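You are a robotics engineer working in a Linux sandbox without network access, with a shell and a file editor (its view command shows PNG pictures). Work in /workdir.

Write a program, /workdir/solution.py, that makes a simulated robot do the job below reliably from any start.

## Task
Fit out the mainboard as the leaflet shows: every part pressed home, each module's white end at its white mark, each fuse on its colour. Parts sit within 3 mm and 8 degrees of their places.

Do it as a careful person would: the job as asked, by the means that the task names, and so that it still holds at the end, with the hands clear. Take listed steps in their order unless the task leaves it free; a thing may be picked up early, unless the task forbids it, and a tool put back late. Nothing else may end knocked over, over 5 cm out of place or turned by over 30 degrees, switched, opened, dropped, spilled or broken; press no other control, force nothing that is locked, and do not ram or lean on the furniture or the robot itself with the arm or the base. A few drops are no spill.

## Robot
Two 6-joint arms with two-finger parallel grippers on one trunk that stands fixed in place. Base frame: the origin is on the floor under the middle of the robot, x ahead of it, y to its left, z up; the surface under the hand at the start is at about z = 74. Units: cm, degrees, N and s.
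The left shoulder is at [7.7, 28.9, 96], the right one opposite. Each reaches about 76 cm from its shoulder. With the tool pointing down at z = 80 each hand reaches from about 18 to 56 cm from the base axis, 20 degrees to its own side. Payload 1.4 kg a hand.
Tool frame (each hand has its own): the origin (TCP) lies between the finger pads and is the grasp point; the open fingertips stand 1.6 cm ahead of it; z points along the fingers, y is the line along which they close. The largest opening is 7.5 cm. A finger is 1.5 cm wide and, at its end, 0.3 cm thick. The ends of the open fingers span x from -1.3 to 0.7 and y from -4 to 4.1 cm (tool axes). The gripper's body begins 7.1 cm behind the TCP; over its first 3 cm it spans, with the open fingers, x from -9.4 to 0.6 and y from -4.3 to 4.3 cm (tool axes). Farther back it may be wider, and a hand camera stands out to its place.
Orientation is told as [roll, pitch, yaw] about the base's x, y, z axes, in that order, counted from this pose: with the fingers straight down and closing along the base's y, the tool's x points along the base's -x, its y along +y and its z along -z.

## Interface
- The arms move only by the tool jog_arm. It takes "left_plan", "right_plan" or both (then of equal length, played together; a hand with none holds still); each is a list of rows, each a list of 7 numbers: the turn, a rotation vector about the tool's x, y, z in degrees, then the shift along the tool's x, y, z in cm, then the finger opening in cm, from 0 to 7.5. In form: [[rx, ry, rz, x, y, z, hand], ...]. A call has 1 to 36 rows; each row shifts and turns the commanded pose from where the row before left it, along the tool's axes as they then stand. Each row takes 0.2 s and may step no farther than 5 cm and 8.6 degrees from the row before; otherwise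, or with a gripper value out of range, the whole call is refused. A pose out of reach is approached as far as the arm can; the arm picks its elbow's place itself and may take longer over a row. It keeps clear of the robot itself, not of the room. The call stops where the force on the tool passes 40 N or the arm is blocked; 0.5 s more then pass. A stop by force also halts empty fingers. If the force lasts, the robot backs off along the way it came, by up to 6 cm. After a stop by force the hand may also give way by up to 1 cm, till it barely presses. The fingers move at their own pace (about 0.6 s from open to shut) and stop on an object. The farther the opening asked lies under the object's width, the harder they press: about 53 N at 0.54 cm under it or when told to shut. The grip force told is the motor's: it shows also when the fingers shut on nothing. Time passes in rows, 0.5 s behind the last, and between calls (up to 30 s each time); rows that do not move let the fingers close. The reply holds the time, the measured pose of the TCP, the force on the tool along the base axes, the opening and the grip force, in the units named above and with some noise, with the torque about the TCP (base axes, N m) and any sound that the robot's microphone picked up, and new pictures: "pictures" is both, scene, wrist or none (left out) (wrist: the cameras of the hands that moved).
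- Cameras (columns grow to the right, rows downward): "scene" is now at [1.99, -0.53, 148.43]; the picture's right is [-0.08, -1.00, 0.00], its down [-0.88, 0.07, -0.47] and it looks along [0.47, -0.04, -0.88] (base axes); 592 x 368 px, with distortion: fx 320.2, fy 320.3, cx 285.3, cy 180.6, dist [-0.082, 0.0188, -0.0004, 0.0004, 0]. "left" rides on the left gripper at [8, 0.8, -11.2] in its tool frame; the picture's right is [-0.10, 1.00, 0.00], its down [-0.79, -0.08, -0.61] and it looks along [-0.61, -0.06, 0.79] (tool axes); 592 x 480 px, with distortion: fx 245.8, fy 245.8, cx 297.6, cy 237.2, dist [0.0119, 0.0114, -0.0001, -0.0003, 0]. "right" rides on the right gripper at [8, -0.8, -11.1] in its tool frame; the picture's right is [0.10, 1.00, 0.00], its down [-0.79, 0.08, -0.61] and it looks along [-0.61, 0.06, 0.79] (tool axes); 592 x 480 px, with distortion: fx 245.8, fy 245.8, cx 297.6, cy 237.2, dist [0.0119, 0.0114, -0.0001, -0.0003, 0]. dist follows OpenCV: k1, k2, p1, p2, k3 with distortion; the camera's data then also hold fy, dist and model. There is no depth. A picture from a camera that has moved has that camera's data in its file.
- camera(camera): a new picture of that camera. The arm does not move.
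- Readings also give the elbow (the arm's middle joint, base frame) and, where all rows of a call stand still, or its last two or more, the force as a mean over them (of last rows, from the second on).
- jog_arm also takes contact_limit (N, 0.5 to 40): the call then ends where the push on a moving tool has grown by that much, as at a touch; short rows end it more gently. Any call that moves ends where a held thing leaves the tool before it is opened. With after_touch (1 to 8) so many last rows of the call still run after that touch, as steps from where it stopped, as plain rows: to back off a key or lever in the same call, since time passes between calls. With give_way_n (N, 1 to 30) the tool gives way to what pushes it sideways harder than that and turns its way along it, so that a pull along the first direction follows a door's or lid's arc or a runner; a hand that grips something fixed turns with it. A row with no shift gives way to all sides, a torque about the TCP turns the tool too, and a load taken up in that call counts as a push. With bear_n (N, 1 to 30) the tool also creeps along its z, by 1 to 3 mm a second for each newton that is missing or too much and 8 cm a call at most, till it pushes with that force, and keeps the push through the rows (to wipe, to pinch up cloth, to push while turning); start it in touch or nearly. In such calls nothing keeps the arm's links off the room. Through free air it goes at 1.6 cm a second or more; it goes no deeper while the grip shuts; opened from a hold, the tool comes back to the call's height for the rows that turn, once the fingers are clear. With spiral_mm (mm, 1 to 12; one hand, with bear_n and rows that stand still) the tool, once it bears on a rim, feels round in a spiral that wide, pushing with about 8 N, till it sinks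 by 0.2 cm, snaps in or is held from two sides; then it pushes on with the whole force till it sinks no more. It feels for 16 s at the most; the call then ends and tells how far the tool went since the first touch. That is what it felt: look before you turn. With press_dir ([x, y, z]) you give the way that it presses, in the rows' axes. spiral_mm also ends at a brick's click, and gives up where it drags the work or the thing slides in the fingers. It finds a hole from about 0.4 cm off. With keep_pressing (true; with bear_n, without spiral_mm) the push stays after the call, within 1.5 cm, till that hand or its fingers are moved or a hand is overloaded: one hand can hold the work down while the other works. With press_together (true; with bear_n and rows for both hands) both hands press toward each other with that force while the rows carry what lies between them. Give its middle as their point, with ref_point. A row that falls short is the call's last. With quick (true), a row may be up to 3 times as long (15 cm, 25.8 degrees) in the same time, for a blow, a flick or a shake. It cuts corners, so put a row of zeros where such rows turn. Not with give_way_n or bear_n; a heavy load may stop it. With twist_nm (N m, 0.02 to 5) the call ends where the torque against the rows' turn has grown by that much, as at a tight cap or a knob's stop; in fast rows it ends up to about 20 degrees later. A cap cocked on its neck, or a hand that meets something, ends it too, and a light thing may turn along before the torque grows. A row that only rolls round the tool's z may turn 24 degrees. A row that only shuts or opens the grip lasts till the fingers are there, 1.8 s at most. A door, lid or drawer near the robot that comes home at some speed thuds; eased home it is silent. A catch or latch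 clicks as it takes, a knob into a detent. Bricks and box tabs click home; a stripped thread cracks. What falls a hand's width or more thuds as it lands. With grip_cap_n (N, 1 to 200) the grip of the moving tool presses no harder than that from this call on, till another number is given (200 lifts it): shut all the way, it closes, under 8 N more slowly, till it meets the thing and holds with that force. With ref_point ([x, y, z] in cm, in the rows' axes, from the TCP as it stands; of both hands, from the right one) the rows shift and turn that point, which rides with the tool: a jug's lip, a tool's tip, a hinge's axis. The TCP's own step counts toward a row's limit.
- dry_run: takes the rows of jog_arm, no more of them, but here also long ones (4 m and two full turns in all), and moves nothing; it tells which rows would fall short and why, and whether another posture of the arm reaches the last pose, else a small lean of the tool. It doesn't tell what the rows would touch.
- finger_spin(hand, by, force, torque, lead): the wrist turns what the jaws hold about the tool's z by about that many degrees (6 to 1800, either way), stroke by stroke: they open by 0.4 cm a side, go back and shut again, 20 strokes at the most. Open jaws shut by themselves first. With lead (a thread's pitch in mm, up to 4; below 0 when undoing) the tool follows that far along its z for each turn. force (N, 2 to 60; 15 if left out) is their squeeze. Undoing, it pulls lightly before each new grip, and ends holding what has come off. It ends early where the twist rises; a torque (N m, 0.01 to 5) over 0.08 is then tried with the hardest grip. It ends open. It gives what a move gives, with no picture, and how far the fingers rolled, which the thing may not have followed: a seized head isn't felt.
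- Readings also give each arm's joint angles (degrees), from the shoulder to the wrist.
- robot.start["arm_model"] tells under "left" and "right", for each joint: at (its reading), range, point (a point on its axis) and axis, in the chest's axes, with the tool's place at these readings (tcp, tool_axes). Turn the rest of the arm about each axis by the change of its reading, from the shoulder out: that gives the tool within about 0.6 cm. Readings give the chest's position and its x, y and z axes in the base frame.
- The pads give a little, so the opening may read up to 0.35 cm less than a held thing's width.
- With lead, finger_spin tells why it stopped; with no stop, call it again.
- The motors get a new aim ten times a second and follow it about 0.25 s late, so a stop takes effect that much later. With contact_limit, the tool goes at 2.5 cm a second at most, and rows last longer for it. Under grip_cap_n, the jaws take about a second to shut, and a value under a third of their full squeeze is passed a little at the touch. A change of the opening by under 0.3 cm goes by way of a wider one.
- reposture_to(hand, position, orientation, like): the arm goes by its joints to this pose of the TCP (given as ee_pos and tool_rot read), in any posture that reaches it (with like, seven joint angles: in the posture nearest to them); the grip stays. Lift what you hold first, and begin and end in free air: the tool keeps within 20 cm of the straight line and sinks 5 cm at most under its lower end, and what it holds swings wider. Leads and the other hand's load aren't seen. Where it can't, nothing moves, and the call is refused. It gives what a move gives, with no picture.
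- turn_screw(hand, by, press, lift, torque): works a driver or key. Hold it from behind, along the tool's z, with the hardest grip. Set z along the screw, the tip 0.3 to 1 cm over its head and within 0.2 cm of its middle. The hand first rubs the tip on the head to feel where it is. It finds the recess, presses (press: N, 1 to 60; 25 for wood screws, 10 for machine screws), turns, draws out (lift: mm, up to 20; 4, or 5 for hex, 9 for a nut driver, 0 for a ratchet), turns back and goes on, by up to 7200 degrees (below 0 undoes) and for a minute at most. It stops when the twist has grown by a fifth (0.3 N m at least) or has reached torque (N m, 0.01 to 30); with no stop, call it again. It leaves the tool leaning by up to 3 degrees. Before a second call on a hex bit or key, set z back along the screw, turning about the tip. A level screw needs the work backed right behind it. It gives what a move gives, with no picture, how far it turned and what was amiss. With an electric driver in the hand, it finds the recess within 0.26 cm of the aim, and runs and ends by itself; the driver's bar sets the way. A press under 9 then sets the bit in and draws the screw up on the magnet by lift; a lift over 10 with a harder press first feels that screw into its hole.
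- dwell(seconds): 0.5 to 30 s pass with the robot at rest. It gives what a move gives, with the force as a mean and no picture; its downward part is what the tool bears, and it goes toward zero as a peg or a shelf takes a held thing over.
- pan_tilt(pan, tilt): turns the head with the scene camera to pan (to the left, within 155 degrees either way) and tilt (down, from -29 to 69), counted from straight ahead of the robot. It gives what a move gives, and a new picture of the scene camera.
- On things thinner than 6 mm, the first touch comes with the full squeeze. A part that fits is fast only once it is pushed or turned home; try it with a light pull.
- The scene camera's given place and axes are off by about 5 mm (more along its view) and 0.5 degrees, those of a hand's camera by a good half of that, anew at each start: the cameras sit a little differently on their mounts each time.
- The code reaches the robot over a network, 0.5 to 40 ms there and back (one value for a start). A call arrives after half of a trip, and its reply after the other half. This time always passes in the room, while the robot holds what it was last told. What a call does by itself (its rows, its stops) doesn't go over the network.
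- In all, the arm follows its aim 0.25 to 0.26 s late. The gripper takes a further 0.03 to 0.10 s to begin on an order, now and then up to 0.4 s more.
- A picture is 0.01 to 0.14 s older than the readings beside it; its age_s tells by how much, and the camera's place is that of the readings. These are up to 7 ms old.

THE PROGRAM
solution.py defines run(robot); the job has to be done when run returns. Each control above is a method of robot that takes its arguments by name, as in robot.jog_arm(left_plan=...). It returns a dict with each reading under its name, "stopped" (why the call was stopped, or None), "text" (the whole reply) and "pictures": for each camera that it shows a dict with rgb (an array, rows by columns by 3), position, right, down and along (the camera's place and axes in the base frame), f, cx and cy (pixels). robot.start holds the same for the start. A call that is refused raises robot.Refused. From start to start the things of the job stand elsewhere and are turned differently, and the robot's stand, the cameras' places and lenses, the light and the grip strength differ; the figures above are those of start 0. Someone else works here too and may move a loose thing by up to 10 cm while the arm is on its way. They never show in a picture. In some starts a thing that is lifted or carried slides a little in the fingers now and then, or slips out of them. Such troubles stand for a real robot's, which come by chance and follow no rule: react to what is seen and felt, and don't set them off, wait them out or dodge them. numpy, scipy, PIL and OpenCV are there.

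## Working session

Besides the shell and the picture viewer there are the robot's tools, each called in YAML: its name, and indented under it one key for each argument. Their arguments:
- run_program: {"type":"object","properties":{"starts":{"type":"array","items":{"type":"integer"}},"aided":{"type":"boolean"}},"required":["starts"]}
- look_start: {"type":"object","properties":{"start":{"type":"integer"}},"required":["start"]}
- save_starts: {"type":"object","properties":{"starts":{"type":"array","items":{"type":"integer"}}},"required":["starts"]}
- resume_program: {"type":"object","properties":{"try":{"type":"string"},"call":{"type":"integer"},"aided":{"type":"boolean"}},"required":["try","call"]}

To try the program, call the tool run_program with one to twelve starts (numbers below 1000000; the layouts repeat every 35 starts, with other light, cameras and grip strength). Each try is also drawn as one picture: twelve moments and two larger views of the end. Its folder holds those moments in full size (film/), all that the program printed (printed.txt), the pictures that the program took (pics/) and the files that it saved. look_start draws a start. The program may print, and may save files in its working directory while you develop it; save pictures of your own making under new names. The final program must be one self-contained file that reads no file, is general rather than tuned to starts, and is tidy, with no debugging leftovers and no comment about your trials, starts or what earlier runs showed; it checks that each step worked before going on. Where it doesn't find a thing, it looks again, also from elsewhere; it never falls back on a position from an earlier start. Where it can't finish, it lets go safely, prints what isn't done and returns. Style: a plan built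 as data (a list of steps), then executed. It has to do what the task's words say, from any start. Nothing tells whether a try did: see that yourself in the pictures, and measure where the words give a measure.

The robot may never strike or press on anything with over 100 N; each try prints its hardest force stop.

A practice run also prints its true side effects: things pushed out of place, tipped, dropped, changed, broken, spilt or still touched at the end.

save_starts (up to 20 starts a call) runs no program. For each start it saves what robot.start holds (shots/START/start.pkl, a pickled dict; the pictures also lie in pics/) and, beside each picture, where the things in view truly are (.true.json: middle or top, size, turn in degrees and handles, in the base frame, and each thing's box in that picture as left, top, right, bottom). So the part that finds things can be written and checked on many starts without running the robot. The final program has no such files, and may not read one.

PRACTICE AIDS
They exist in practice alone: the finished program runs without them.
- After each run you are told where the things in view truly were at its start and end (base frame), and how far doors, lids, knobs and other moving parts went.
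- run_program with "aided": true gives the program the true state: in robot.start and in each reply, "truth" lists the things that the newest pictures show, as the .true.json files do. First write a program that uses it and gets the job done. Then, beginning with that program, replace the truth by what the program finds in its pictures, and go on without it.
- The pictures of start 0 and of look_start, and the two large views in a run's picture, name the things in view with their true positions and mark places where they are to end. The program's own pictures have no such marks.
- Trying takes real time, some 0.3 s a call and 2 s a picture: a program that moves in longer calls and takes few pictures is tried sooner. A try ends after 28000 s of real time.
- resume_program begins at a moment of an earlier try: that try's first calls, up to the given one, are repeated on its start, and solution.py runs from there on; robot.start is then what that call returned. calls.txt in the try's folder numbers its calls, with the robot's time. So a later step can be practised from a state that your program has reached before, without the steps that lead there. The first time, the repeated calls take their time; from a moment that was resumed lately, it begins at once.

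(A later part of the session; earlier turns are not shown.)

```bash
cd /workdir; cat src/s5_plan.py src/s6_bench.py
```

```text
# ------------------------------------------------------------------------------------- planning

class Ground:
    """How high things stand over the table, on a grid, for checking where the hand has room."""

    CORNER, CELL, CELLS = np.array([0.0, -62.0]), 0.1, (900, 1240)
    MARGINS = (0.1, 0.3, 0.6, 1.0, 1.6)

    def __init__(self, things, clutter=None):
        heights = np.full(self.CELLS, -1000, "f4")
        for corners in sorted((c for shape, pose in things for c in carry(pose, shape.corners)), key=lambda c: c[:, 2].max()):
            cv2.fillConvexPoly(heights, cv2.convexHull(self.cells(corners)[:, ::-1].copy()), float(corners[:, 2].max()))
        if clutter is not None:
            heights = np.maximum(heights, cv2.resize(clutter, self.CELLS[::-1], interpolation=cv2.INTER_NEAREST))
        layers = []
        for step in range(1, round(self.MARGINS[-1] / self.CELL) + 1):
            heights = cv2.dilate(heights, cv2.getStructuringElement((cv2.MORPH_RECT, cv2.MORPH_CROSS)[step % 2], (3, 3)))
            layers += [heights + margin for margin in self.MARGINS if round(margin / self.CELL) == step]
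        self.layers = np.array(layers)

    def cells(self, points):
        return np.clip((points[..., :2] - self.CORNER) / self.CELL + 0.5, 0, np.array(self.CELLS) - 1).astype("i4")

    def height(self, points):
        """The height that keeps the widest margin at each point."""
        return self.layers[-1][tuple(np.moveaxis(self.cells(points), -1, 0))]

    def room(self, points):
        """For each set of points, how many of the margins all of them keep."""
        rows, columns = np.moveaxis(self.cells(points), -1, 0)
        return sum((points[..., 2] > layer[rows, columns]).all(-1).astype(int) for layer in self.layers)


def pointing(yaw, tilt, roll=0):
    """The tool's orientation; a tilt below zero lowers the camera and sends the fingers away from it."""
    return turn(Z * yaw) @ turn(Y * tilt) @ turn(X * roll) @ TOOL_DOWN


def hand_points(opening):
    return np.vstack([fingers(opening, pitch=0.45).edge_points, fingers(opening).points, HAND.edge_points, HAND.points])


class Holds:
    """All the ways to take a kind of part: across its x or its y, from every side in steps of 6 degrees."""

    def __init__(self, kind):
        self.kind, tools, self.axes = kind, [], []
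        for yaw, tilt in itertools.product((0, 90, 180, 270), range(-180, 180, 6)):
            tool = frame(kind.grip, pointing(yaw, tilt)) @ frame(-Z)
            for rest in RESTS[kind]:
                if self.natural(rest @ tool):
                    upright = rest[2, 2] > 0.99
                    short = (kind.lowest if upright else 0.02) - carry(rest @ tool, FINGERTIPS)[:, 2].min()
                    tool = shifted(tool, rest[2, :3] * (short if upright else max(short, 0)))
            if kind in FUSES.values() and abs(tilt) < 50:
                tool = shifted(tool, Z * max(0, kind.lowest - carry(tool, FINGERTIPS)[:, 2].min()))
            tools.append(tool)
            self.axes.append(1 - yaw // 90 % 2)
        self.tools, self.axes = np.array(tools), np.array(self.axes)

    @staticmethod
    def natural(tools):
        """Whether the fingers close about level and come from above."""
        tilt = np.degrees(np.arctan2(tools[..., 2, 0], -tools[..., 2, 2]))
        return (abs(tools[..., 2, 1]) < 0.42) & (tilt > -49.5) & (tilt < 43.5)

    def opening(self, hold, play):
        return self.kind.widths[self.axes[hold]] + 2 * play

    def costs(self, poses, arms, ground, play):
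        """For each pose of the part, each arm and each hold: how awkward it is; infinite where it can't be."""
        tools = np.asarray(poses)[:, None] @ self.tools
        costs = np.full((len(poses), len(arms), len(self.tools)), np.inf)
        for axis in (0, 1):
            where = np.nonzero(self.natural(tools) & (self.axes == axis))
            chosen = tools[where]
            ease = np.array([arm.ease(chosen) for arm in arms])
            reached = ease.max(0) > 0
            where, chosen, ease = tuple(index[reached] for index in where), chosen[reached], ease[:, reached]
            points = hand_points(self.kind.widths[axis] + 2 * play) @ chosen[:, :3, :3].transpose(0, 2, 1) + chosen[:, None, :3, 3]
            crowding = np.array([np.inf, 3, 1, 0.4, 0.1, 0])[ground.room(points)]
            lean = np.degrees(np.arccos(np.clip(-chosen[:, 2, 2], -1, 1)))
            cost = crowding + (lean / 45) ** 2 + 6 * abs(chosen[:, 2, 1]) + 1.5 * np.exp(-np.maximum(ease, 0) / 4)
            costs[where[0], :, where[1]] = np.where(ease > 0, cost, np.inf).T
        return costs


HOLDS = {kind: Holds(kind) for kind in KINDS}
PICK_PLAY, RELEASE_PLAY = 0.8, 0.35  # how far each open finger stands off the part
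REGRIP_COST = 2.5


def seatings(kind, seat):
    """The poses in which a part counts as seated."""
    return [seat] if kind.keyed else [seat, seat @ frame(rotation=turn(Z * 180))]


def free_spots(ground, table, board, count=14):
    """Some well spread places on the bare table, as roomy and as handy for the arms as can be had."""
    free = table & (cv2.resize(ground.layers[0], table.shape[::-1], interpolation=cv2.INTER_AREA) < -999)
    cell = Ground.CELL * Ground.CELLS[0] / len(free)
    room = cv2.distanceTransform(free.astype("u1"), cv2.DIST_L2, 5) * cell
    places = Ground.CORNER + cell * (np.moveaxis(np.indices(free.shape), 0, -1) + 0.5)
    merit = np.where(room > 3.2, np.minimum(room, 6) - 0.1 * norm(places - [36, board[1, 3] / 2]), -np.inf)
    spots = []
    while len(spots) < count and merit.max() > -np.inf:
        spots.append(places[np.unravel_index(merit.argmax(), merit.shape)])
        merit[norm(places - spots[-1]) < 5] = -np.inf
    return spots


def plan_move(part, seat, arms, ground, spots, penalties):
    """The next move toward a seat: (arm, hold, where to set the part down or None to plug it in, the seated pose).

    `penalties` is added to the cost of each arm and hold with which the part could be taken now.
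    """
    holds, kind = HOLDS[part.kind], part.kind
    take = holds.costs([part.pose], arms, ground, PICK_PLAY)[0] + penalties
    seats = seatings(kind, seat)
    plug_in = holds.costs([shifted(pose, Z * 0.3) for pose in seats], arms, ground, RELEASE_PLAY)
    plug_in += 6.0 * (holds.tools[:, 2, 0] < -0.5) if kind in FUSES.values() else 1.0 * (holds.axes == 0)
    finish, goal = plug_in.min(0), np.full(take.shape, -1)
    stops = []
    if (take + finish).min() > take.min() + finish.min() + REGRIP_COST:
        alike = max(RESTS[kind], key=lambda rest: rest[2, :3] @ part.pose[2, :3])
        rests = [alike] if alike[2, 2] > 0.99 or kind in FUSES.values() and abs(alike[2, 1]) > 0.9 else RESTS[kind]
        stops = [frame((*spot, TABLE), turn(Z * yaw)) @ rest for spot in spots for yaw in range(0, 360, 20) for rest in rests]
    if stops:
        handle = holds.costs(stops, arms, ground, PICK_PLAY)
        for _ in range(4):
            onward = handle + (handle + finish).min((1, 2))[:, None, None] + REGRIP_COST
            goal = np.where(onward.min(0) < finish, onward.argmin(0), goal)
            finish = np.minimum(finish, onward.min(0))
    best = np.unravel_index((take + finish).argmin(), take.shape)
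    P('plan', kind.name, 'cost', (take + finish)[best], 'take', take[best], 'stops', len(stops))  #D
    if np.isinf((take + finish)[best]):
        raise Trouble(f"no way to bring the {kind.name} to its socket")
    return arms[best[0]], best[1], stops[goal[best]] if goal[best] >= 0 else None, seats[plug_in[:, best[0], best[1]].argmin()]


# ---------------------------------------------------------------------------------------- bench

class Bench:
    """What is known of the table and the things on it, and how to move over it."""

    def __init__(self, robot):
        self.robot, self.arms = robot, [Arm(robot, "left"), Arm(robot, "right")]
        self.board, self.rack, self.clutter, self.table = None, None, None, None
        self.loose, self.seated, self.busy = [], [], None

    def fitted(self, board):
        return [(BOARD, board), *[(shape, board @ seat) for shape, seat in self.seated]]

    def things(self, but=None):
        rack = [] if self.rack is None else [(RACK, self.rack)]
        return [*self.fitted(self.board), *rack, *[part.thing for part in self.loose if part is not but]]

    def travel(self, arm, pose, grip=None):
        """Take a hand to a pose, rising over whatever lies between, after parking the other."""
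        if self.busy not in (None, arm):
            self.park(self.busy)
        self.busy = arm
        ground = Ground(self.things(), self.clutter)
        points = np.vstack([hand_points(arm.opening), *([carry(grip.held, grip.kind.shape.points)] if grip else [])])
        route = arm.route(pose)
        swept = np.array([carry(step, points) for step in route])
        lifts = (np.maximum(ground.height(swept), TABLE + 3.5) + 0.5 - swept[..., 2]).max(1).clip(0)
        route = [shifted(step, Z * lift) for step, lift in zip(route, maximum_filter1d(lifts, 7))]
        arm.aim = arm.read
        arm.move(*route[:-1:2], route[-1], pose, pace=4.8, rest=1)

    def park(self, arm):
        self.busy = arm
        self.travel(arm, frame((25, 38 * np.sign(arm.linkage.points[0, 1]), TABLE + 24), TOOL_DOWN))
        self.busy = None

    def see_board(self, view, guess, others=()):
        """The board's pose as a view has it."""
        found = fit(BOARD, guess, [view], [*self.fitted(guess)[1:], *others], [0.6, 0.6, 0.6, 1, 1, 1], (8, 5, 3, 2, 2))
        P('  board', found.share, found.count, twist_between(guess, found.pose))  #D
        return found.pose

    def confirm(self, view, part):
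        found = identify(view, part.middle, TABLE, [part.kind], self.things(part), 1.5)
        P('confirm', found.quality, twist_between(part.pose, found.pose)); snap(G, view, [found.thing], 'hover')  #D
        options = seatings(part.kind, found.pose)
        pose = min(options, key=lambda pose: norm(twist_between(part.pose, pose)[3:]))
        change, part.pose = twist_between(part.pose, pose), pose
        return norm(change[3:]) < 12
```

```bash
cd /workdir; cat src/s7_job.py; cat build.py dbg.py e1.py e3.py; cat e2.py | tail -30; cat tools.py mont.py
```

```text
# ------------------------------------------------------------------------------------------ job

@dataclass(frozen=True)
class Step:
    name: str
    kind: Kind
    at: tuple  # the socket's middle on the board

    @property
    def seat(self):
        return frame((*self.at, self.kind.rim - self.kind.depth))


PLAN = [
    Step("screen module", SCREEN, (-4.2, 4.3)),
    Step("processor module", PROCESSOR, (-4.0, 8.5)),
    *[Step(f"driver module {n}", DRIVER, (1.2, y)) for n, y in enumerate(AXES_Y, 1)],
    *[Step(f"relay {n}", RELAY, (x, -0.5)) for n, x in enumerate(RELAY_X, 1)],
    *[Step(f"{colour} fuse", FUSES[colour], (-4.0, y)) for colour, y in FUSE_Y.items()],
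    *[Step(f"terminal plug {n}", PLUG, (5.55, y)) for n, y in enumerate(AXES_Y, 1)],
]


def sight_slack(view, point, along, across, angle):
    """A fit's slack that differs along the line of sight, where a picture tells least, and across it."""
    ray = unit(point - view.eye)
    slack = np.diag([across ** 2] * 3 + [angle ** 2] * 3)
    slack[:3, :3] += (along ** 2 - across ** 2) * np.outer(ray, ray)
    return slack


def foot(shape, pose):
    return carry(pose, shape.points)[:, 2].min()


class Grip:
    """A part in a hand."""

    def __init__(self, arm, kind, pose):
        self.arm, self.kind, self.held = arm, kind, inverse(arm.tool) @ pose

    @property
    def pose(self):
        return self.arm.tool @ self.held

    def tool_for(self, pose):
        return pose @ inverse(self.held)

    def check(self, view, others, drift=0.12):
        """See how the part sits in the fingers, and look wider if it is not where it was."""
        shape, before = self.kind.shape, self.pose
        if self.arm.gap < 0.25:
            raise Trouble(f"the {self.kind.name} is not in the hand")
        slack = sight_slack(view, carry(before, shape.middle), 0.02, drift, 12 * drift)
        found = fit(shape, before, [view], others, slack, (4, 3, 2, 2))
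        P('  held', found.share, found.count, twist_between(before, found.pose), 'gap', self.arm.gap)  #D
        self.held = inverse(self.arm.tool) @ found.pose

    def let_go(self):
        self.arm.set_opening(self.arm.gap + 2 * RELEASE_PLAY + 0.1)
        self.arm.aim = self.arm.read
        self.arm.move(shifted(self.arm.tool, Z * 2.6), pace=0.9)


class Job(Bench):
    """Moves the parts from the table into their sockets."""

    def take(self, arm, part, hold):
        """Pick a part up; give the grip, or None if the part is no longer as it was thought to be."""
        shape, holds = part.kind.shape, HOLDS[part.kind]

        def target():
            return part.pose @ holds.tools[hold]

        def tips_at(height):
            return shifted(target(), Z * (height - carry(target(), FINGERTIPS)[:, 2].min()))

        arm.opening = min(holds.opening(hold, PICK_PLAY + 0.8), WIDEST)
        self.travel(arm, shifted(target(), Z * 5.5))
        if not self.confirm(arm.look(), part):
            return None
        arm.opening = holds.opening(hold, PICK_PLAY)
        others = self.things(part)
        arm.settle(tips_at(carry(part.pose, shape.points)[:, 2].max() + 0.3), 0.25, 2)
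        for _ in range(3):
            level = foot(shape, part.pose)
            arm.touch_down(tips_at(level))
            view = arm.look()
            felt = carry(arm.tool, FINGERTIPS)[:, 2].min()
            middle = part.middle
            guess = shifted(part.pose, (middle - view.eye) * np.clip((felt - level) / (middle - view.eye)[2], -0.04, 0.04))
            guess = shifted(guess, Z * (felt - foot(shape, guess)))
            found = fit(shape, guess, [view], others, [0.25, 0.25, 0.02, 0.7, 0.7, 4], (5, 3, 2, 2))
            free = fit(shape, found.pose, [view], others, [1, 1, 1, 0.7, 0.7, 4], (2, 2))  #D
            P('felt', felt, 'level', level, found.share, found.count, twist_between(part.pose, found.pose), 'size-based', twist_between(found.pose, free.pose)[:3], true_near(middle)); snap(G, view, [(shape, found.pose)], 'felt'); dump('felt', (part.kind.name, view.rgb.astype('f2'), view.pose, arm.tool, arm.gap, found.pose))  #D
            part.pose = found.pose
            if carry(target(), FINGERTIPS)[:, 2].min() > felt + 0.3:
                arm.move(target())
                arm.settle(target(), 0.15, 2)
                break
            if norm(twist_between(arm.tool, target())[:2]) < 0.2:
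                break
            arm.move(tips_at(felt + 0.6))
            arm.settle(tips_at(felt + 0.6), 0.1, 2)
        P('close at', twist_between(target(), arm.tool))  #D
        grip = Grip(arm, part.kind, part.pose)
        grip.held = shifted(grip.held, -Y * carry(grip.held, part.kind.grip)[1])
        self.loose.remove(part)
        arm.set_opening(0)
        arm.move(shifted(arm.tool, Z * 3), pace=1)
        view = arm.look()
        grip.check(view, others, 0.25)
        snap(G, view, [(shape, grip.pose)], 'held')  #D
        return grip

    def set_down(self, grip, pose):
        """Put a held part on the table."""
        arm, kind = grip.arm, grip.kind
        self.travel(arm, grip.tool_for(shifted(pose, Z * 2)), grip)
        grip.check(arm.look(), self.things())
        arm.settle(grip.tool_for(shifted(pose, Z * 0.9)), 0.3, 2)
        arm.touch_down(grip.tool_for(pose))
        self.loose.append(Part(kind, shifted(pose, (grip.pose - pose)[:3, 3] * [1, 1, 0])))
        grip.let_go()

    def plug_in(self, grip, seat):
        """Line a held part up over its socket, push it in and let go; `seat` is its pose on the board."""
        arm, kind, board = grip.arm, grip.kind, self.board

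        def over(height, shift=(0, 0)):
            return grip.tool_for(board @ shifted(seat, (*shift, kind.depth + height)))

        def look(tag):
            """The board as seen from here, and how far the part is from its seat."""
            view = arm.look()
            seen = self.see_board(view, board, [(kind.shape, grip.pose)])
            grip.check(view, self.fitted(seen))
            off = twist_between(seat, inverse(seen) @ grip.pose)
            P(tag, 'off', off, true_near(carry(grip.pose, kind.shape.middle))); snap(G, view, [(kind.shape, grip.pose), (BOARD, seen)], tag); dump(tag, (kind.name, view.rgb.astype('f2'), view.pose, arm.tool, arm.gap, grip.pose, seen, seat, LAST.get('truth')))  #D
            return seen, off, view

        self.travel(arm, over(2.0), grip)
        board = look('high')[0]
        for shift in [(0, 0), (0, 0), (-0.12, 0), (0.12, 0), (0, 0.1), (0, -0.1), (-0.24, 0), (0.24, 0)]:
            for _ in range(3):
                arm.settle(over(0.45, shift), 0.07)
                board, off, _ = look('low')
                if norm(off[:2] - shift) < 0.09:
                    break
            arm.bear(over(-0.15, shift), 13)
            _, off, view = look('push')
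            if off[2] < kind.depth - 0.25:
                break
            ray = carry(grip.pose, kind.shape.middle) - view.eye
            grip.held = inverse(arm.tool) @ shifted(grip.pose, ray * (kind.depth - off[2]) / min(ray[2], -0.5 * norm(ray)))
            arm.move(over(0.7, shift))
        else:
            raise Trouble(f"the {kind.name} does not enter its socket")
        arm.bear(over(-kind.depth), 22)
        look('home')  #D
        arm.move(over(-kind.depth), pace=2.5)
        grip.let_go()
        return board

    def standing_out(self, arm, kind, seat, board):
        """How far the highest corner of a plugged part stands above where it belongs, and the board as seen."""
        view = arm.look()
        board = self.see_board(view, board, [(kind.shape, board @ seat)])
        fits = [fit(kind.shape, board @ shifted(seat, Z * rise), [view], self.fitted(board), [0.02, 0.02, 0.2, 2, 2, 1], (3, 2, 2))
                for rise in (0, 0.25, 0.5)]
        found = max(fits, key=lambda found: found.share)
        P('seated?', found.share, found.count, twist_between(board @ seat, found.pose), true_near(carry(found.pose, kind.shape.middle))); snap(G, view, [(kind.shape, found.pose), (BOARD, board)], 'seated'); dump('seated', (kind.name, view.rgb.astype('f2'), view.pose, arm.tool, arm.gap, found.pose, board, seat, LAST.get('truth')))  #D
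        return (inverse(board) @ found.pose - seat)[2, 3], board

    def press_home(self, arm, kind, seat, board):
        """Press on a plugged part's top with the shut fingers."""
        top = carry(board @ seat, (kind.grip[0], 0, kind.shape.high[2]))
        poses = [frame(top, pointing(yaw, tilt)) for tilt in range(0, -49, -6) for yaw in (0, -30, 30)]
        pose = next((pose for pose in poses if arm.ease(pose @ frame(-1.6 * Z)) > 4), frame(top, arm.tool[:3, :3]))
        tips = FINGERTIPS @ pose[:3, :3].T
        pose = shifted(pose, -(tips.mean(0) if np.ptp(tips[:, 2]) < 0.05 else tips[tips[:, 2].argmin()]))
        arm.opening = 0
        arm.move(shifted(arm.tool, Z * 1.0), shifted(pose, Z * 2), pace=3)
        shift = (self.see_board(arm.look(), board, [(kind.shape, board @ seat)]) - board) @ np.r_[seat[:3, 3], 1]
        pose = shifted(pose, shift[:3])
        arm.settle(shifted(pose, Z * 0.9), 0.12)
        arm.bear(pose, 24, rest=2)
        snap(G, arm.look(), [(kind.shape, board @ seat)], 'press')  #D
        arm.move(pose, pace=2.5)
        arm.opening = 4.5
        arm.move(shifted(pose, Z * 2))

    def do(self, step):
        for _ in range(6):
            part = next(part for part in self.loose if part.kind is step.kind)
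            ground = Ground(self.things(part), self.clutter)
            arm, hold, stop, seat = plan_move(part, self.board @ step.seat, self.arms, ground, free_spots(ground, self.table, self.board), 0)
            T = part.pose @ HOLDS[part.kind].tools[hold]; P('=====', step.name, arm.side, 'axis', HOLDS[part.kind].axes[hold], 'tilt', np.degrees(np.arctan2(T[2, 0], -T[2, 2])), part.middle, 'stop', None if stop is None else stop[:2, 3])  #D
            grip = self.take(arm, part, hold)
            if grip and stop is not None:
                self.set_down(grip, stop)
                self.loose.insert(0, self.loose.pop())
            elif grip:
                seat = inverse(self.board) @ seat
                board = self.plug_in(grip, seat)
                for _ in range(2):
                    height, board = self.standing_out(arm, step.kind, seat, board)
                    if height < 0.07:
                        break
                    self.press_home(arm, step.kind, seat, board)
                self.seated.append((step.kind.shape, seat))
                return


import glob,sys,re
s=''.join(open(f).read() for f in sorted(glob.glob('/workdir/src/s[0-9]_*.py'))).rstrip()+'\n'
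open('/workdir/sol.py','w').write(s)
if len(sys.argv)>1:
    if sys.argv[1]=='final': s=''.join(l for l in s.splitlines(True) if not l.rstrip().endswith('#D'))
    elif sys.argv[1]!='dev': s+=open(sys.argv[1]).read()
    open('/workdir/solution.py','w').write(s)
import numpy as np,pickle,cv2,os,time,sys
np.set_printoptions(precision=2,suppress=True,linewidth=220)
OUT=None; N=[0]; T0=time.time(); LAST={}; SN=[0]; ON=[False]
def P(*a):
    global OUT
    if not ON[0]: return
    if OUT is None: OUT=open('out.txt','a')
    print(f'[{N[0]}]',*[f'{x:.2f}' if isinstance(x,(float,np.floating)) else x for x in a],file=OUT,flush=True)
class Rec:
    def __init__(s,r):
        s.r=r; s.start=r.start; s.Refused=r.Refused; s.f=open('log.txt','a'); LAST.update(r.start); ON[0]=True; N[0]=0; SN[0]=0
        global OUT; OUT=None
        os.makedirs('snap',exist_ok=True)
    def __getattr__(s,name):
        def call(**k):
            t=time.time(); r=getattr(s.r,name)(**k); N[0]+=1; LAST.update(r)
            h='left' if 'left_plan' in k or k.get('camera')=='left' else 'right'
            extra=[l for l in r['text'].split('\n') if l.split(':')[0] not in r and 'allow a turn' not in l]
            pl=k.get(h+'_plan'); o={a:b for a,b in k.items() if 'plan' not in a and a!='pictures'}
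            if name=='jog_arm': print(N[0],h[0],len(pl),np.sum(pl,0)[:6],'g%.2f'%pl[-1][6],o,'->',r[h+'_ee_pos'],r[h+'_tool_rot'],'F',r[h+'_ft_force'],'g',r[h+'_finger_gap'],r[h+'_finger_force'],r['stopped'],'t',r['time'],'%.1fs'%(time.time()-t),extra,file=s.f,flush=True)
            else: print(N[0],name,o,'t',r.get('time'),'%.1fs'%(time.time()-t),file=s.f,flush=True)
            if name=='jog_arm' and (o or r['stopped'] or extra): P('   call',o,r['stopped'],extra,'F',r[h+'_ft_force'])
            return r
        return call
def snap(G,v,things,txt='',half=None,n=300):
    if not ON[0]: return
    shape,pose=things[0]; c,z=v.project(G['carry'](pose,shape.middle)); h=half or max(shape.radius*1.6,3.0)*v.f/z; S=n/2/h
    M=np.array([[S,0,n/2-S*c[0]],[0,S,n/2-S*c[1]]]); im=cv2.warpAffine(v.rgb,M,(n,n),flags=cv2.INTER_CUBIC); im=((np.clip(im,0,255)/255)**.7*255).astype('u1')[:,:,::-1].copy()
    for i,(shape,pose) in enumerate(things):
        e=G['find_edges'](v,shape,pose,things[:i]+things[i+1:],2)
        for u,o,w in zip(v.project(G['carry'](pose,shape.edge_points[e.index]))[0],e.offset,e.weight):
            p=M@[*u,1]; cv2.circle(im,(int(p[0]*8),int(p[1]*8)),5,(0,255,0) if w>0 and abs(o)<.7 else (255,0,255),-1,cv2.LINE_AA,3)
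    if v.own_hand: im=im[::-1,::-1].copy()
    txt=f'{N[0]} {txt}'; cv2.putText(im,txt,(2,13),0,.42,(0,0,0),3); cv2.putText(im,txt,(2,13),0,.42,(255,255,255),1)
    SN[0]+=1; cv2.imwrite(f'snap/{N[0]:04d}_{SN[0]:03d}.png',im)
def dump(name,obj):
    if ON[0]: pickle.dump(obj,open(f'snap/{N[0]:04d}_{name}.pkl','wb'))
def true_near(p):
    T=LAST.get('truth') or []
    if not T: return None
    t=min(T,key=lambda t:np.linalg.norm(np.array(t['centre'])-p)); return t['name'],t['centre'],t['yaw'],t['tilt']

import pickle
KN={k.name:k for k in KINDS}; KN['blue relay']=RELAY
def held_at(yaw, tilt, roll=0):
    return turn(Z*yaw) @ turn(Y*tilt) @ turn(X*roll) @ TOOL_DOWN
def park(arm):
    arm.swing(frame([24, 38*(1 if arm.side=='left' else -1), 100], TOOL_DOWN), TABLE+10)
def board_views(arm, board, count=7):
    poses=[]
    for yaw,tilt,roll,d,u,w in itertools.product(range(-75,76,25),(20,5,-10,-25),(-20,0,20),(24,32,42),(-.5,0,.5),(-.4,-.1)):
        R=held_at(yaw,tilt,roll); cam=frame((0,0,0),R)@arm.mount
        if u and w>-.3: continue
        ray=cam[:3,:3]@unit(np.array([u,w,1]))
        p=frame(board[:3,3]-ray*d-cam[:3,3],R)
        if ray[2]<-.6 and carry(p,HAND.points)[:,2].min()>TABLE+9 and p[0,3]>22 and p[1,3]*(1 if arm.side=='left' else -1)>-12: poses.append(p)
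    poses=np.array(poses); poses=poses[arm.ease(poses)>6]; q=arm.angles(poses)*[2,2,2,1,1,.4]
    chosen=[norm(q-q.mean(0)).argmin()]
    while len(chosen)<count: chosen.append(norm(q[:,None]-q[chosen]).min(1).argmax())
    P('views',len(poses),arm.angles(poses[chosen]))
    return poses[chosen]
def setup(robot):
    arms=[Arm(robot,'left'),Arm(robot,'right')]
    for a in arms:
        a.find_fingers([robot.start['pictures'][a.side]]); park(a)
    r=robot.pan_tilt(pan=0,tilt=58); c=r['pictures']['scene']; T=r['truth']
    f=locate_board(View(c,camera_pose(c)),frame([50,0,TABLE]),14); rough=board=frame([*f.pose[:2,3],TABLE],turn(Z*turn_of(f.pose)[2])); P('board',board[:3,3],f.share)
    S=[]
    for a in arms:
        pics=[]
        for p in board_views(a,board):
            a.swing(p,TABLE+9); pics.append(a.picture()); v=a.view(pics[-1])
            f=locate_board(v,board,4); P(a.side,'share',f.share,f.count,twist_between(board,f.pose))
            if f.share>.6 and f.count>150:
                S.append((a,a.read,inverse(v.pose)@f.pose)); board=calibrate(arms,rough,S)
        f=a.find_fingers(pics); P('fingers',f.pose[:3,3],f.share); board=calibrate(arms,rough,S); P(a.errors,board[:3,3],turn_of(board))
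        park(a)
    for a,read,seen in S: P(twist_between(a.corrected(read,a.errors)@a.mount@seen,board))
    pickle.dump(([(a.errors,a.mount,a.given_mount,a.linkage) for a in arms],board,T),open('state.pkl','wb')) if 0 else pickle.dump(([(a.errors,a.mount,a.given_mount) for a in arms],board,T),open('state.pkl','wb'))
    return arms,board,T

import pickle
KN={k.name:k for k in KINDS}; KN['blue relay']=RELAY
class Fake:
    def __init__(s,robot,n=0):
        s.__dict__['r']=robot; st=pickle.load(open(f'/workdir/shots/{n}/start.pkl','rb')); s.start={**st,**{k:v for k,v in robot.start.items() if k!='pictures'}}
    def __getattr__(s,n): return getattr(s.r,n)
def tpart(t,d):
    k=KN[t['name']]; R=turn(Z*(t['yaw']+90)); c=carry(d,t['centre'])
    if t['tilt']>45: return Part(k,frame([*c[:2],74],R)@max(RESTS[k],key=lambda r:r[2,1]))
    return Part(k,frame([*c[:2],74],R))
def load(robot,d):
    job=Job(robot); A,board,T=pickle.load(open(f'/workdir/runs/{d}/state.pkl','rb'))
    for a,x in zip(job.arms,A): a.errors,a.mount,a.given_mount=x
    job.board=board; d=board@inverse(frame([48,-9.5,74])); job.loose=[tpart(t,d) for t in T if t['name'] in KN]
    job.table=np.zeros((180,248),bool); job.table[int((board[0,3]-25)*2):int((board[0,3]+18)*2),int((board[1,3]+62-22)*2):int((board[1,3]+62+25)*2)]=True
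    job.rack=frame([30,-9.5,74])
    return job

import pickle
KN={k.name:k for k in KINDS}; KN['blue relay']=RELAY
class Fake:
    def __init__(s,robot,n=0):
        s.__dict__['r']=robot; st=pickle.load(open(f'/workdir/shots/{n}/start.pkl','rb')); s.start={**st,**{k:v for k,v in robot.start.items() if k!='pictures'}}
    def __getattr__(s,n): return getattr(s.r,n)
def tpart(t,d):
    k=KN[t['name']]; R=turn(Z*(t['yaw']+90)); c=carry(d,t['centre'])
    if t['tilt']>45: return Part(k,frame([*c[:2],74],R)@max(RESTS[k],key=lambda r:r[2,1]))
    return Part(k,frame([*c[:2],74],R))
def load(robot,d):
    job=Job(robot); A,board,T=pickle.load(open(f'/workdir/runs/{d}/state.pkl','rb'))
    for a,x in zip(job.arms,A): a.errors,a.mount,a.given_mount=x
    job.board=board; d=board@inverse(frame([48,-9.5,74])); job.loose=[tpart(t,d) for t in T if t['name'] in KN]
    job.table=np.zeros((180,248),bool); job.table[int((board[0,3]-25)*2):int((board[0,3]+18)*2),int((board[1,3]+62-22)*2):int((board[1,3]+62+25)*2)]=True
    job.rack=frame([30,-9.5,74])
    return job
def run(robot):
    robot=Rec(Fake(robot)); job=load(robot,'010_start0')
    for i in (0,1,5,7,9,15):
        try: job.do(PLAN[i])
        except Trouble as e: P('TROUBLE',e); break
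from sol import *
import pickle,json,time
from mont import mont
from kin import rpy
np.set_printoptions(precision=2,suppress=True,linewidth=200)
def campose(c): return frame(c['position'],squared_up(np.array([c['right'],c['down'],c['along']]).T))
def show(v,shape,pose,others=(),n=230,half=None,R=2,txt=''):
    e=find_edges(v,shape,pose,others,R); c,z=v.project(carry(pose,shape.middle)); h=half or shape.radius*1.4*v.f/z; S=n/2/h
    M=np.array([[S,0,n/2-S*c[0]],[0,S,n/2-S*c[1]]]); im=cv2.warpAffine(v.rgb,M,(n,n),flags=cv2.INTER_CUBIC); im=((np.clip(im,0,255)/255)**.7*255).astype('u1')[:,:,::-1].copy()
    for u,o,w in zip(v.project(carry(pose,shape.edge_points[e.index]))[0],e.offset,e.weight):
        p=M@[*u,1]; cv2.circle(im,(int(p[0]*8),int(p[1]*8)),6,(0,255,0) if w>0 and abs(o)<.7 else (255,0,255),-1,cv2.LINE_AA,3)
    if v.own_hand: im=im[::-1,::-1].copy()
    cv2.putText(im,txt,(2,13),0,.42,(0,0,0),3); cv2.putText(im,txt,(2,13),0,.42,(255,255,255),1); return im
def truth(s):
    T={}
    for c in['scene','left','right']:
        for t in json.load(open(f'/workdir/shots/{s}/pics/000_{c}.true.json'))['things']: T[tuple(t['centre'])]=t
    return list(T.values())
KN={k.name:k for k in KINDS}; KN['blue relay']=RELAY
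import sys,cv2,numpy as np
def mont(files,out,cols=3,scale=1,rot=False,crop=None):
    ims=[]
    for f in files:
        im=cv2.imread(f) if isinstance(f,str) else f
        if crop: im=im[crop[1]:crop[3],crop[0]:crop[2]]
        if rot: im=im[::-1,::-1]
        im=cv2.resize(im,None,fx=scale,fy=scale,interpolation=cv2.INTER_CUBIC if scale>=1 else cv2.INTER_AREA)
        if isinstance(f,str): cv2.putText(im,f.split('/')[-1][:-4],(3,14),0,.5,(0,255,255),1)
        ims.append(im)
    h=max(i.shape[0] for i in ims); w=max(i.shape[1] for i in ims)
    cols=min(cols,len(ims)); rows=(len(ims)+cols-1)//cols
    M=np.zeros((rows*h,cols*w,3),np.uint8)
    for k,i in enumerate(ims): M[k//cols*h:k//cols*h+i.shape[0],k%cols*w:k%cols*w+i.shape[1]]=i
    cv2.imwrite(out,M)
if __name__=='__main__':
    import argparse
    p=argparse.ArgumentParser(); p.add_argument('f',nargs='+'); p.add_argument('-o',default='/workdir/v/a.png'); p.add_argument('-c',type=int,default=3); p.add_argument('-s',type=float,default=1); p.add_argument('-r',action='store_true'); p.add_argument('-x',type=int,nargs=4)
    a=p.parse_args(); mont(a.f,a.o,a.c,a.s,a.r,a.x)
```

View /workdir/start0/pics/000_scene.png

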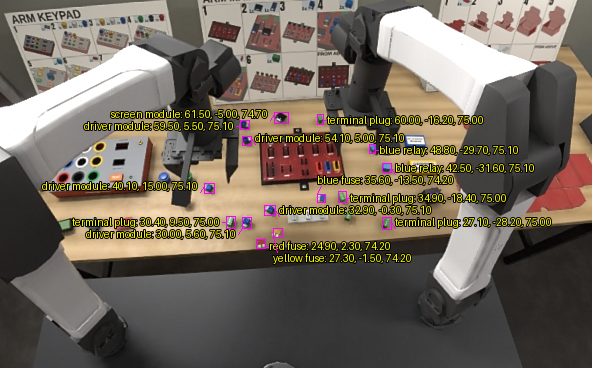

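```bash
cd /workdir; cat runs/015_start0/out.txt | cut -c1-200 | head -90; ls runs; ls runs/015_start0
```

```text
[0] plan screen module cost 2.49 take 0.64 stops 0
[0] ===== screen module right axis 0 tilt -30.00 [60.85 -6.87 74.7 ] stop None
[2] confirm 0.81 [ 0.16  0.04  0.11  0.97  0.03 -1.65]
[5] touch 0.15 4.70 [-0.34 -0.04 -0.35 -0.41  1.03  0.11]
[7] felt 74.41 level 74.09 0.55 81 [-0.65 -0.55  0.31 -1.25  0.88  0.93] size-based [ 0.07  0.09 -0.07] ('screen module', [61.5, -5.0, 74.7], -133.0, 0)
[9] close at [-0.12  0.02  0.13  0.08  0.14  0.04]
[12]   held 0.58 45 [-0.07  0.02 -0.05 -0.62  0.1   0.99] gap 1.83
[14]   board 0.77 396 [-0.31  0.05  0.12  0.39 -0.05  0.08]
[14]   held 0.75 50 [-0.02 -0.01 -0.01 -1.04  0.87 -0.42] gap 1.83
[14] high off [ 0.48 -0.18  2.39 -2.    0.8  -0.96] ('screen module', [44.2, -4.4, 78.2], -92.0, 0)
[18]   board 0.78 372 [ 0.01 -0.15 -0.05  0.    0.08 -0.19]
[18]   held 0.80 59 [-0.01  0.01  0.    0.34  0.41  0.26] gap 1.83
[18] low off [0.01 0.2  1.38 0.72 0.11 0.57] ('screen module', [43.7, -4.1, 77.2], -91.0, 3)
[22]   board 0.77 360 [-0.    0.01 -0.01 -0.11  0.03 -0.03]
[22]   held 0.72 51 [-0.04  0.    0.   -0.02  0.42 -0.2 ] gap 1.83
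[22] low off [-0.03 -0.04  1.07  0.37  0.51 -0.22] ('screen module', [43.7, -4.3, 76.9], -91.0, 2)
[24]   board 0.78 378 [-0.32 -0.05 -0.32 -0.27  0.55  0.14]
[24]   held 0.60 36 [0.03 0.   0.   0.18 0.3  0.19] gap 1.83
[24] push off [-0.26 -0.46  0.33 -0.49  0.96 -0.45] ('screen module', [43.4, -4.7, 76.1], -92.0, 1)
[26]   board 0.30 139 [-0.36 -0.23  0.3  -0.41  1.29  0.19]
[26]   held 0.72 41 [ 0.   -0.02 -0.02 -1.05 -0.34  0.21] gap 1.83
[26] home off [-0.69 -0.41 -0.79 -1.49  0.6  -0.23] ('screen module', [43.4, -4.7, 76.1], -92.0, 2)
[30]   board 0.79 398 [ 0.01  0.03  0.04  0.11 -0.03  0.07]
[30] seated? 0.41 48 [-0.07 -0.01  0.37 -0.62 -1.63 -0.85] ('screen module', [43.6, -4.4, 76.1], -90.0, 0)
[32]   board 0.88 706 [ 0.25  0.15 -0.11 -0.06  0.03  0.1 ]
[40]   board 0.85 640 [ 0.12  0.29 -0.02 -0.09  0.19  0.28]
[40] seated? 0.20 25 [ 0.    0.01 -0.1  -1.84 -0.26 -0.27] ('screen module', [43.5, -4.5, 76.1], -91.0, 0)
[40] plan processor module cost 2.18 take 0.07 stops 0
[40] ===== processor module left axis 0 tilt -6.00 [52.25 11.88 74.7 ] stop None
[43] confirm 0.92 [ 0.    0.27 -0.26  0.93 -1.16 -1.73]
[46] touch 0.15 7.30 [ 0.    0.07  0.04  0.71 -0.05 -0.25]
[48] felt 73.85 level 73.71 0.91 131 [ 0.08  0.14  0.13  0.3  -0.28  0.15] size-based [-0.05 -0.07 -0.12] ('processor module', [52.2, 13.4, 74.7], -124.0, 0)
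[50] close at [ 0.09 -0.09 -0.01  0.17  0.04 -0.26]
[53]   held 0.89 110 [-0.05 -0.09  0.07  0.02  0.37 -0.28] gap 4.35
[55]   board 0.90 598 [-0.09  0.05  0.12  0.11 -0.14 -0.24]
[55]   held 0.86 107 [ 0.01  0.   -0.01  0.02 -0.71  0.44] gap 4.35
[55] high off [ 0.1  -0.05  3.24 -0.88 -1.42  1.02] ('processor module', [44.0, -1.2, 79.4], -90.0, 2)
[59]   board 0.89 450 [ 0.13  0.08  0.04 -0.23  0.1   0.14]
[59]   held 0.87 109 [ 0.01  0.   -0.01  0.24 -0.51  0.3 ] gap 4.35
[59] low off [-0.04 -0.03  0.86  0.44 -0.26 -0.14] ('processor module', [43.9, -1.2, 77.0], -91.0, 2)
[61]   board 0.87 426 [-0.05  0.08 -0.24  0.13  0.19  0.01]
[61]   held 0.94 115 [-0.01 -0.01  0.   -0.34  0.1   0.07] gap 4.35
[61] push off [ 0.01  0.12  0.54  0.2  -0.14 -0.17] ('processor module', [44.0, -1.0, 76.7], -91.0, 1)
[66]   board 0.87 423 [-0.08 -0.07  0.12  0.06 -0.07 -0.07]
[66]   held 0.93 115 [ 0.01 -0.   -0.01  0.11 -0.44  0.18] gap 4.35
[66] low off [ 0.04  0.17  0.61 -0.01 -0.12  0.22] ('processor module', [44.0, -1.0, 76.7], -91.0, 2)
[70]   board 0.87 486 [-0.06 -0.07 -0.2   0.03  0.02 -0.13]
[70]   held 0.91 114 [ 0.   -0.   -0.01 -0.1  -0.21  0.28] gap 4.35
[70] low off [ 0.02  0.09  1.58 -0.27 -0.52  0.36] ('processor module', [44.0, -1.1, 77.7], -91.0, 2)
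[74]   board 0.87 438 [ 0.14  0.1   0.17 -0.27  0.04  0.13]
[74]   held 0.92 115 [ 0.    0.   -0.01  0.39 -0.08  0.16] gap 4.35
[74] low off [-0.06  0.16  0.86  0.77  0.16  0.01] ('processor module', [43.9, -1.0, 77.0], -92.0, 2)
[76]   board 0.87 435 [-0.02  0.07 -0.26  0.23  0.11  0.03]
[76]   held 0.92 115 [ 0.   -0.01  0.   -0.45 -0.22 -0.  ] gap 4.35
[76] push off [ 0.    0.15  0.65 -0.14 -0.2   0.11] ('processor module', [43.9, -1.0, 76.8], -91.0, 2)
[81]   board 0.87 434 [-0.08 -0.09  0.07  0.27 -0.27 -0.12]
[81]   held 0.93 115 [-0.01 -0.01  0.   -0.34  0.48 -0.37] gap 4.35
[81] low off [-0.01  0.11  0.63 -0.89  0.63 -0.26] ('processor module', [44.0, -1.0, 76.8], -91.0, 3)
[85]   board 0.87 448 [-0.04  0.   -0.14 -0.11  0.25  0.02]
[85]   held 0.93 107 [-0.01  0.02 -0.01  0.71  0.3  -0.05] gap 4.35
[85] low off [-0.16  0.25  1.12  0.98  0.04 -0.09] ('processor module', [43.8, -0.9, 77.3], -91.0, 2)
[89]   board 0.88 445 [ 0.06 -0.01  0.04 -0.1   0.08  0.09]
[89]   held 0.95 109 [-0.   -0.   -0.    0.09  0.1  -0.1 ] gap 4.35
[89] low off [-0.14  0.12  0.86  0.12 -0.   -0.19] ('processor module', [43.8, -1.0, 77.0], -91.0, 2)
[91]   board 0.88 445 [-0.19  0.03 -0.24  0.21  0.17 -0.16]
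[91]   held 0.94 116 [-0.   -0.01  0.   -0.57  0.02 -0.05] gap 4.35
[91] push off [-0.13  0.1   0.7  -0.47  0.02 -0.19] ('processor module', [43.8, -1.0, 76.9], -91.0, 2)
[95]   board 0.87 468 [ 0.15  0.21 -0.11  0.23 -0.1   0.12]
[95]   held 0.93 112 [-0.01 -0.01  0.01 -0.66  0.51 -0.33] gap 4.35
[95] low off [-0.01 -0.11  1.11 -1.09  0.71 -0.5 ] ('processor module', [44.0, -1.1, 77.4], -91.0, 2)
[99]   board 0.87 438 [-0.07 -0.01  0.04  0.06  0.03  0.02]
[99]   held 0.92 112 [-0.01 -0.01  0.01 -0.76  0.47 -0.29] gap 4.35
[99] low off [ 0.42 -0.03  1.12 -1.13  0.3  -0.11] ('processor module', [44.4, -1.0, 77.4], -90.0, 1)
[102]   board 0.89 409 [-0.15 -0.22  0.07 -0.09 -0.15 -0.29]
[102]   held 0.93 114 [-0.    0.02 -0.    0.67  0.05 -0.09] gap 4.35
[102] low off [0.19 0.34 0.94 1.03 0.34 0.43] ('processor module', [44.2, -0.7, 77.2], -90.0, 1)
[104]   board 0.87 416 [-0.12  0.07 -0.27  0.06  0.41  0.04]
[104]   held 0.93 113 [-0.    0.    0.    0.21  0.14 -0.03] gap 4.35
[104] push off [ 0.14  0.26  0.67  0.79 -0.14  0.03] ('processor module', [44.1, -0.8, 76.9], -90.0, 1)
[109]   board 0.86 453 [-0.    0.01 -0.02 -0.07  0.12  0.07]
[109]   held 0.92 110 [-0.   -0.02  0.01 -0.95  0.22  0.  ] gap 4.35
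[109] low off [-0.01 -0.01  1.23 -1.15  0.12 -0.13] ('processor module', [44.0, -0.9, 77.6], -90.0, 0)
[113]   board 0.87 450 [ 0.18  0.23 -0.07  0.12  0.09  0.2 ]
[113]   held 0.91 108 [-0.    0.    0.   -0.14  0.03 -0.09] gap 4.35
[113] low off [ 0.01 -0.06  1.09 -0.29  0.11 -0.25] ('processor module', [44.0, -1.0, 77.4], -90.0, 1)
[117]   board 0.88 413 [ 0.   -0.03  0.05 -0.05 -0.06 -0.01]
[117]   held 0.95 114 [-0.    0.01 -0.    0.37  0.03 -0.07] gap 4.35
[117] low off [-0.02  0.43  0.9   0.64  0.55  0.06] ('processor module', [44.0, -0.5, 77.2], -90.0, 1)
[119]   board 0.88 349 [-0.19 -0.08 -0.16  0.03  0.1  -0.15]
[119]   held 0.93 112 [ 0.01 -0.    0.01 -0.19 -0.17 -0.01] gap 4.35
002_start4
004_start0
005_start0
006_start0
007_start3
008_start0
009_start0
010_start0
011_start0
012_start0
013_start0
014_start0
015_start0
calls.txt
film
film.png
log.txt
out.txt
pics
printed.txt
snap
solution.py
```

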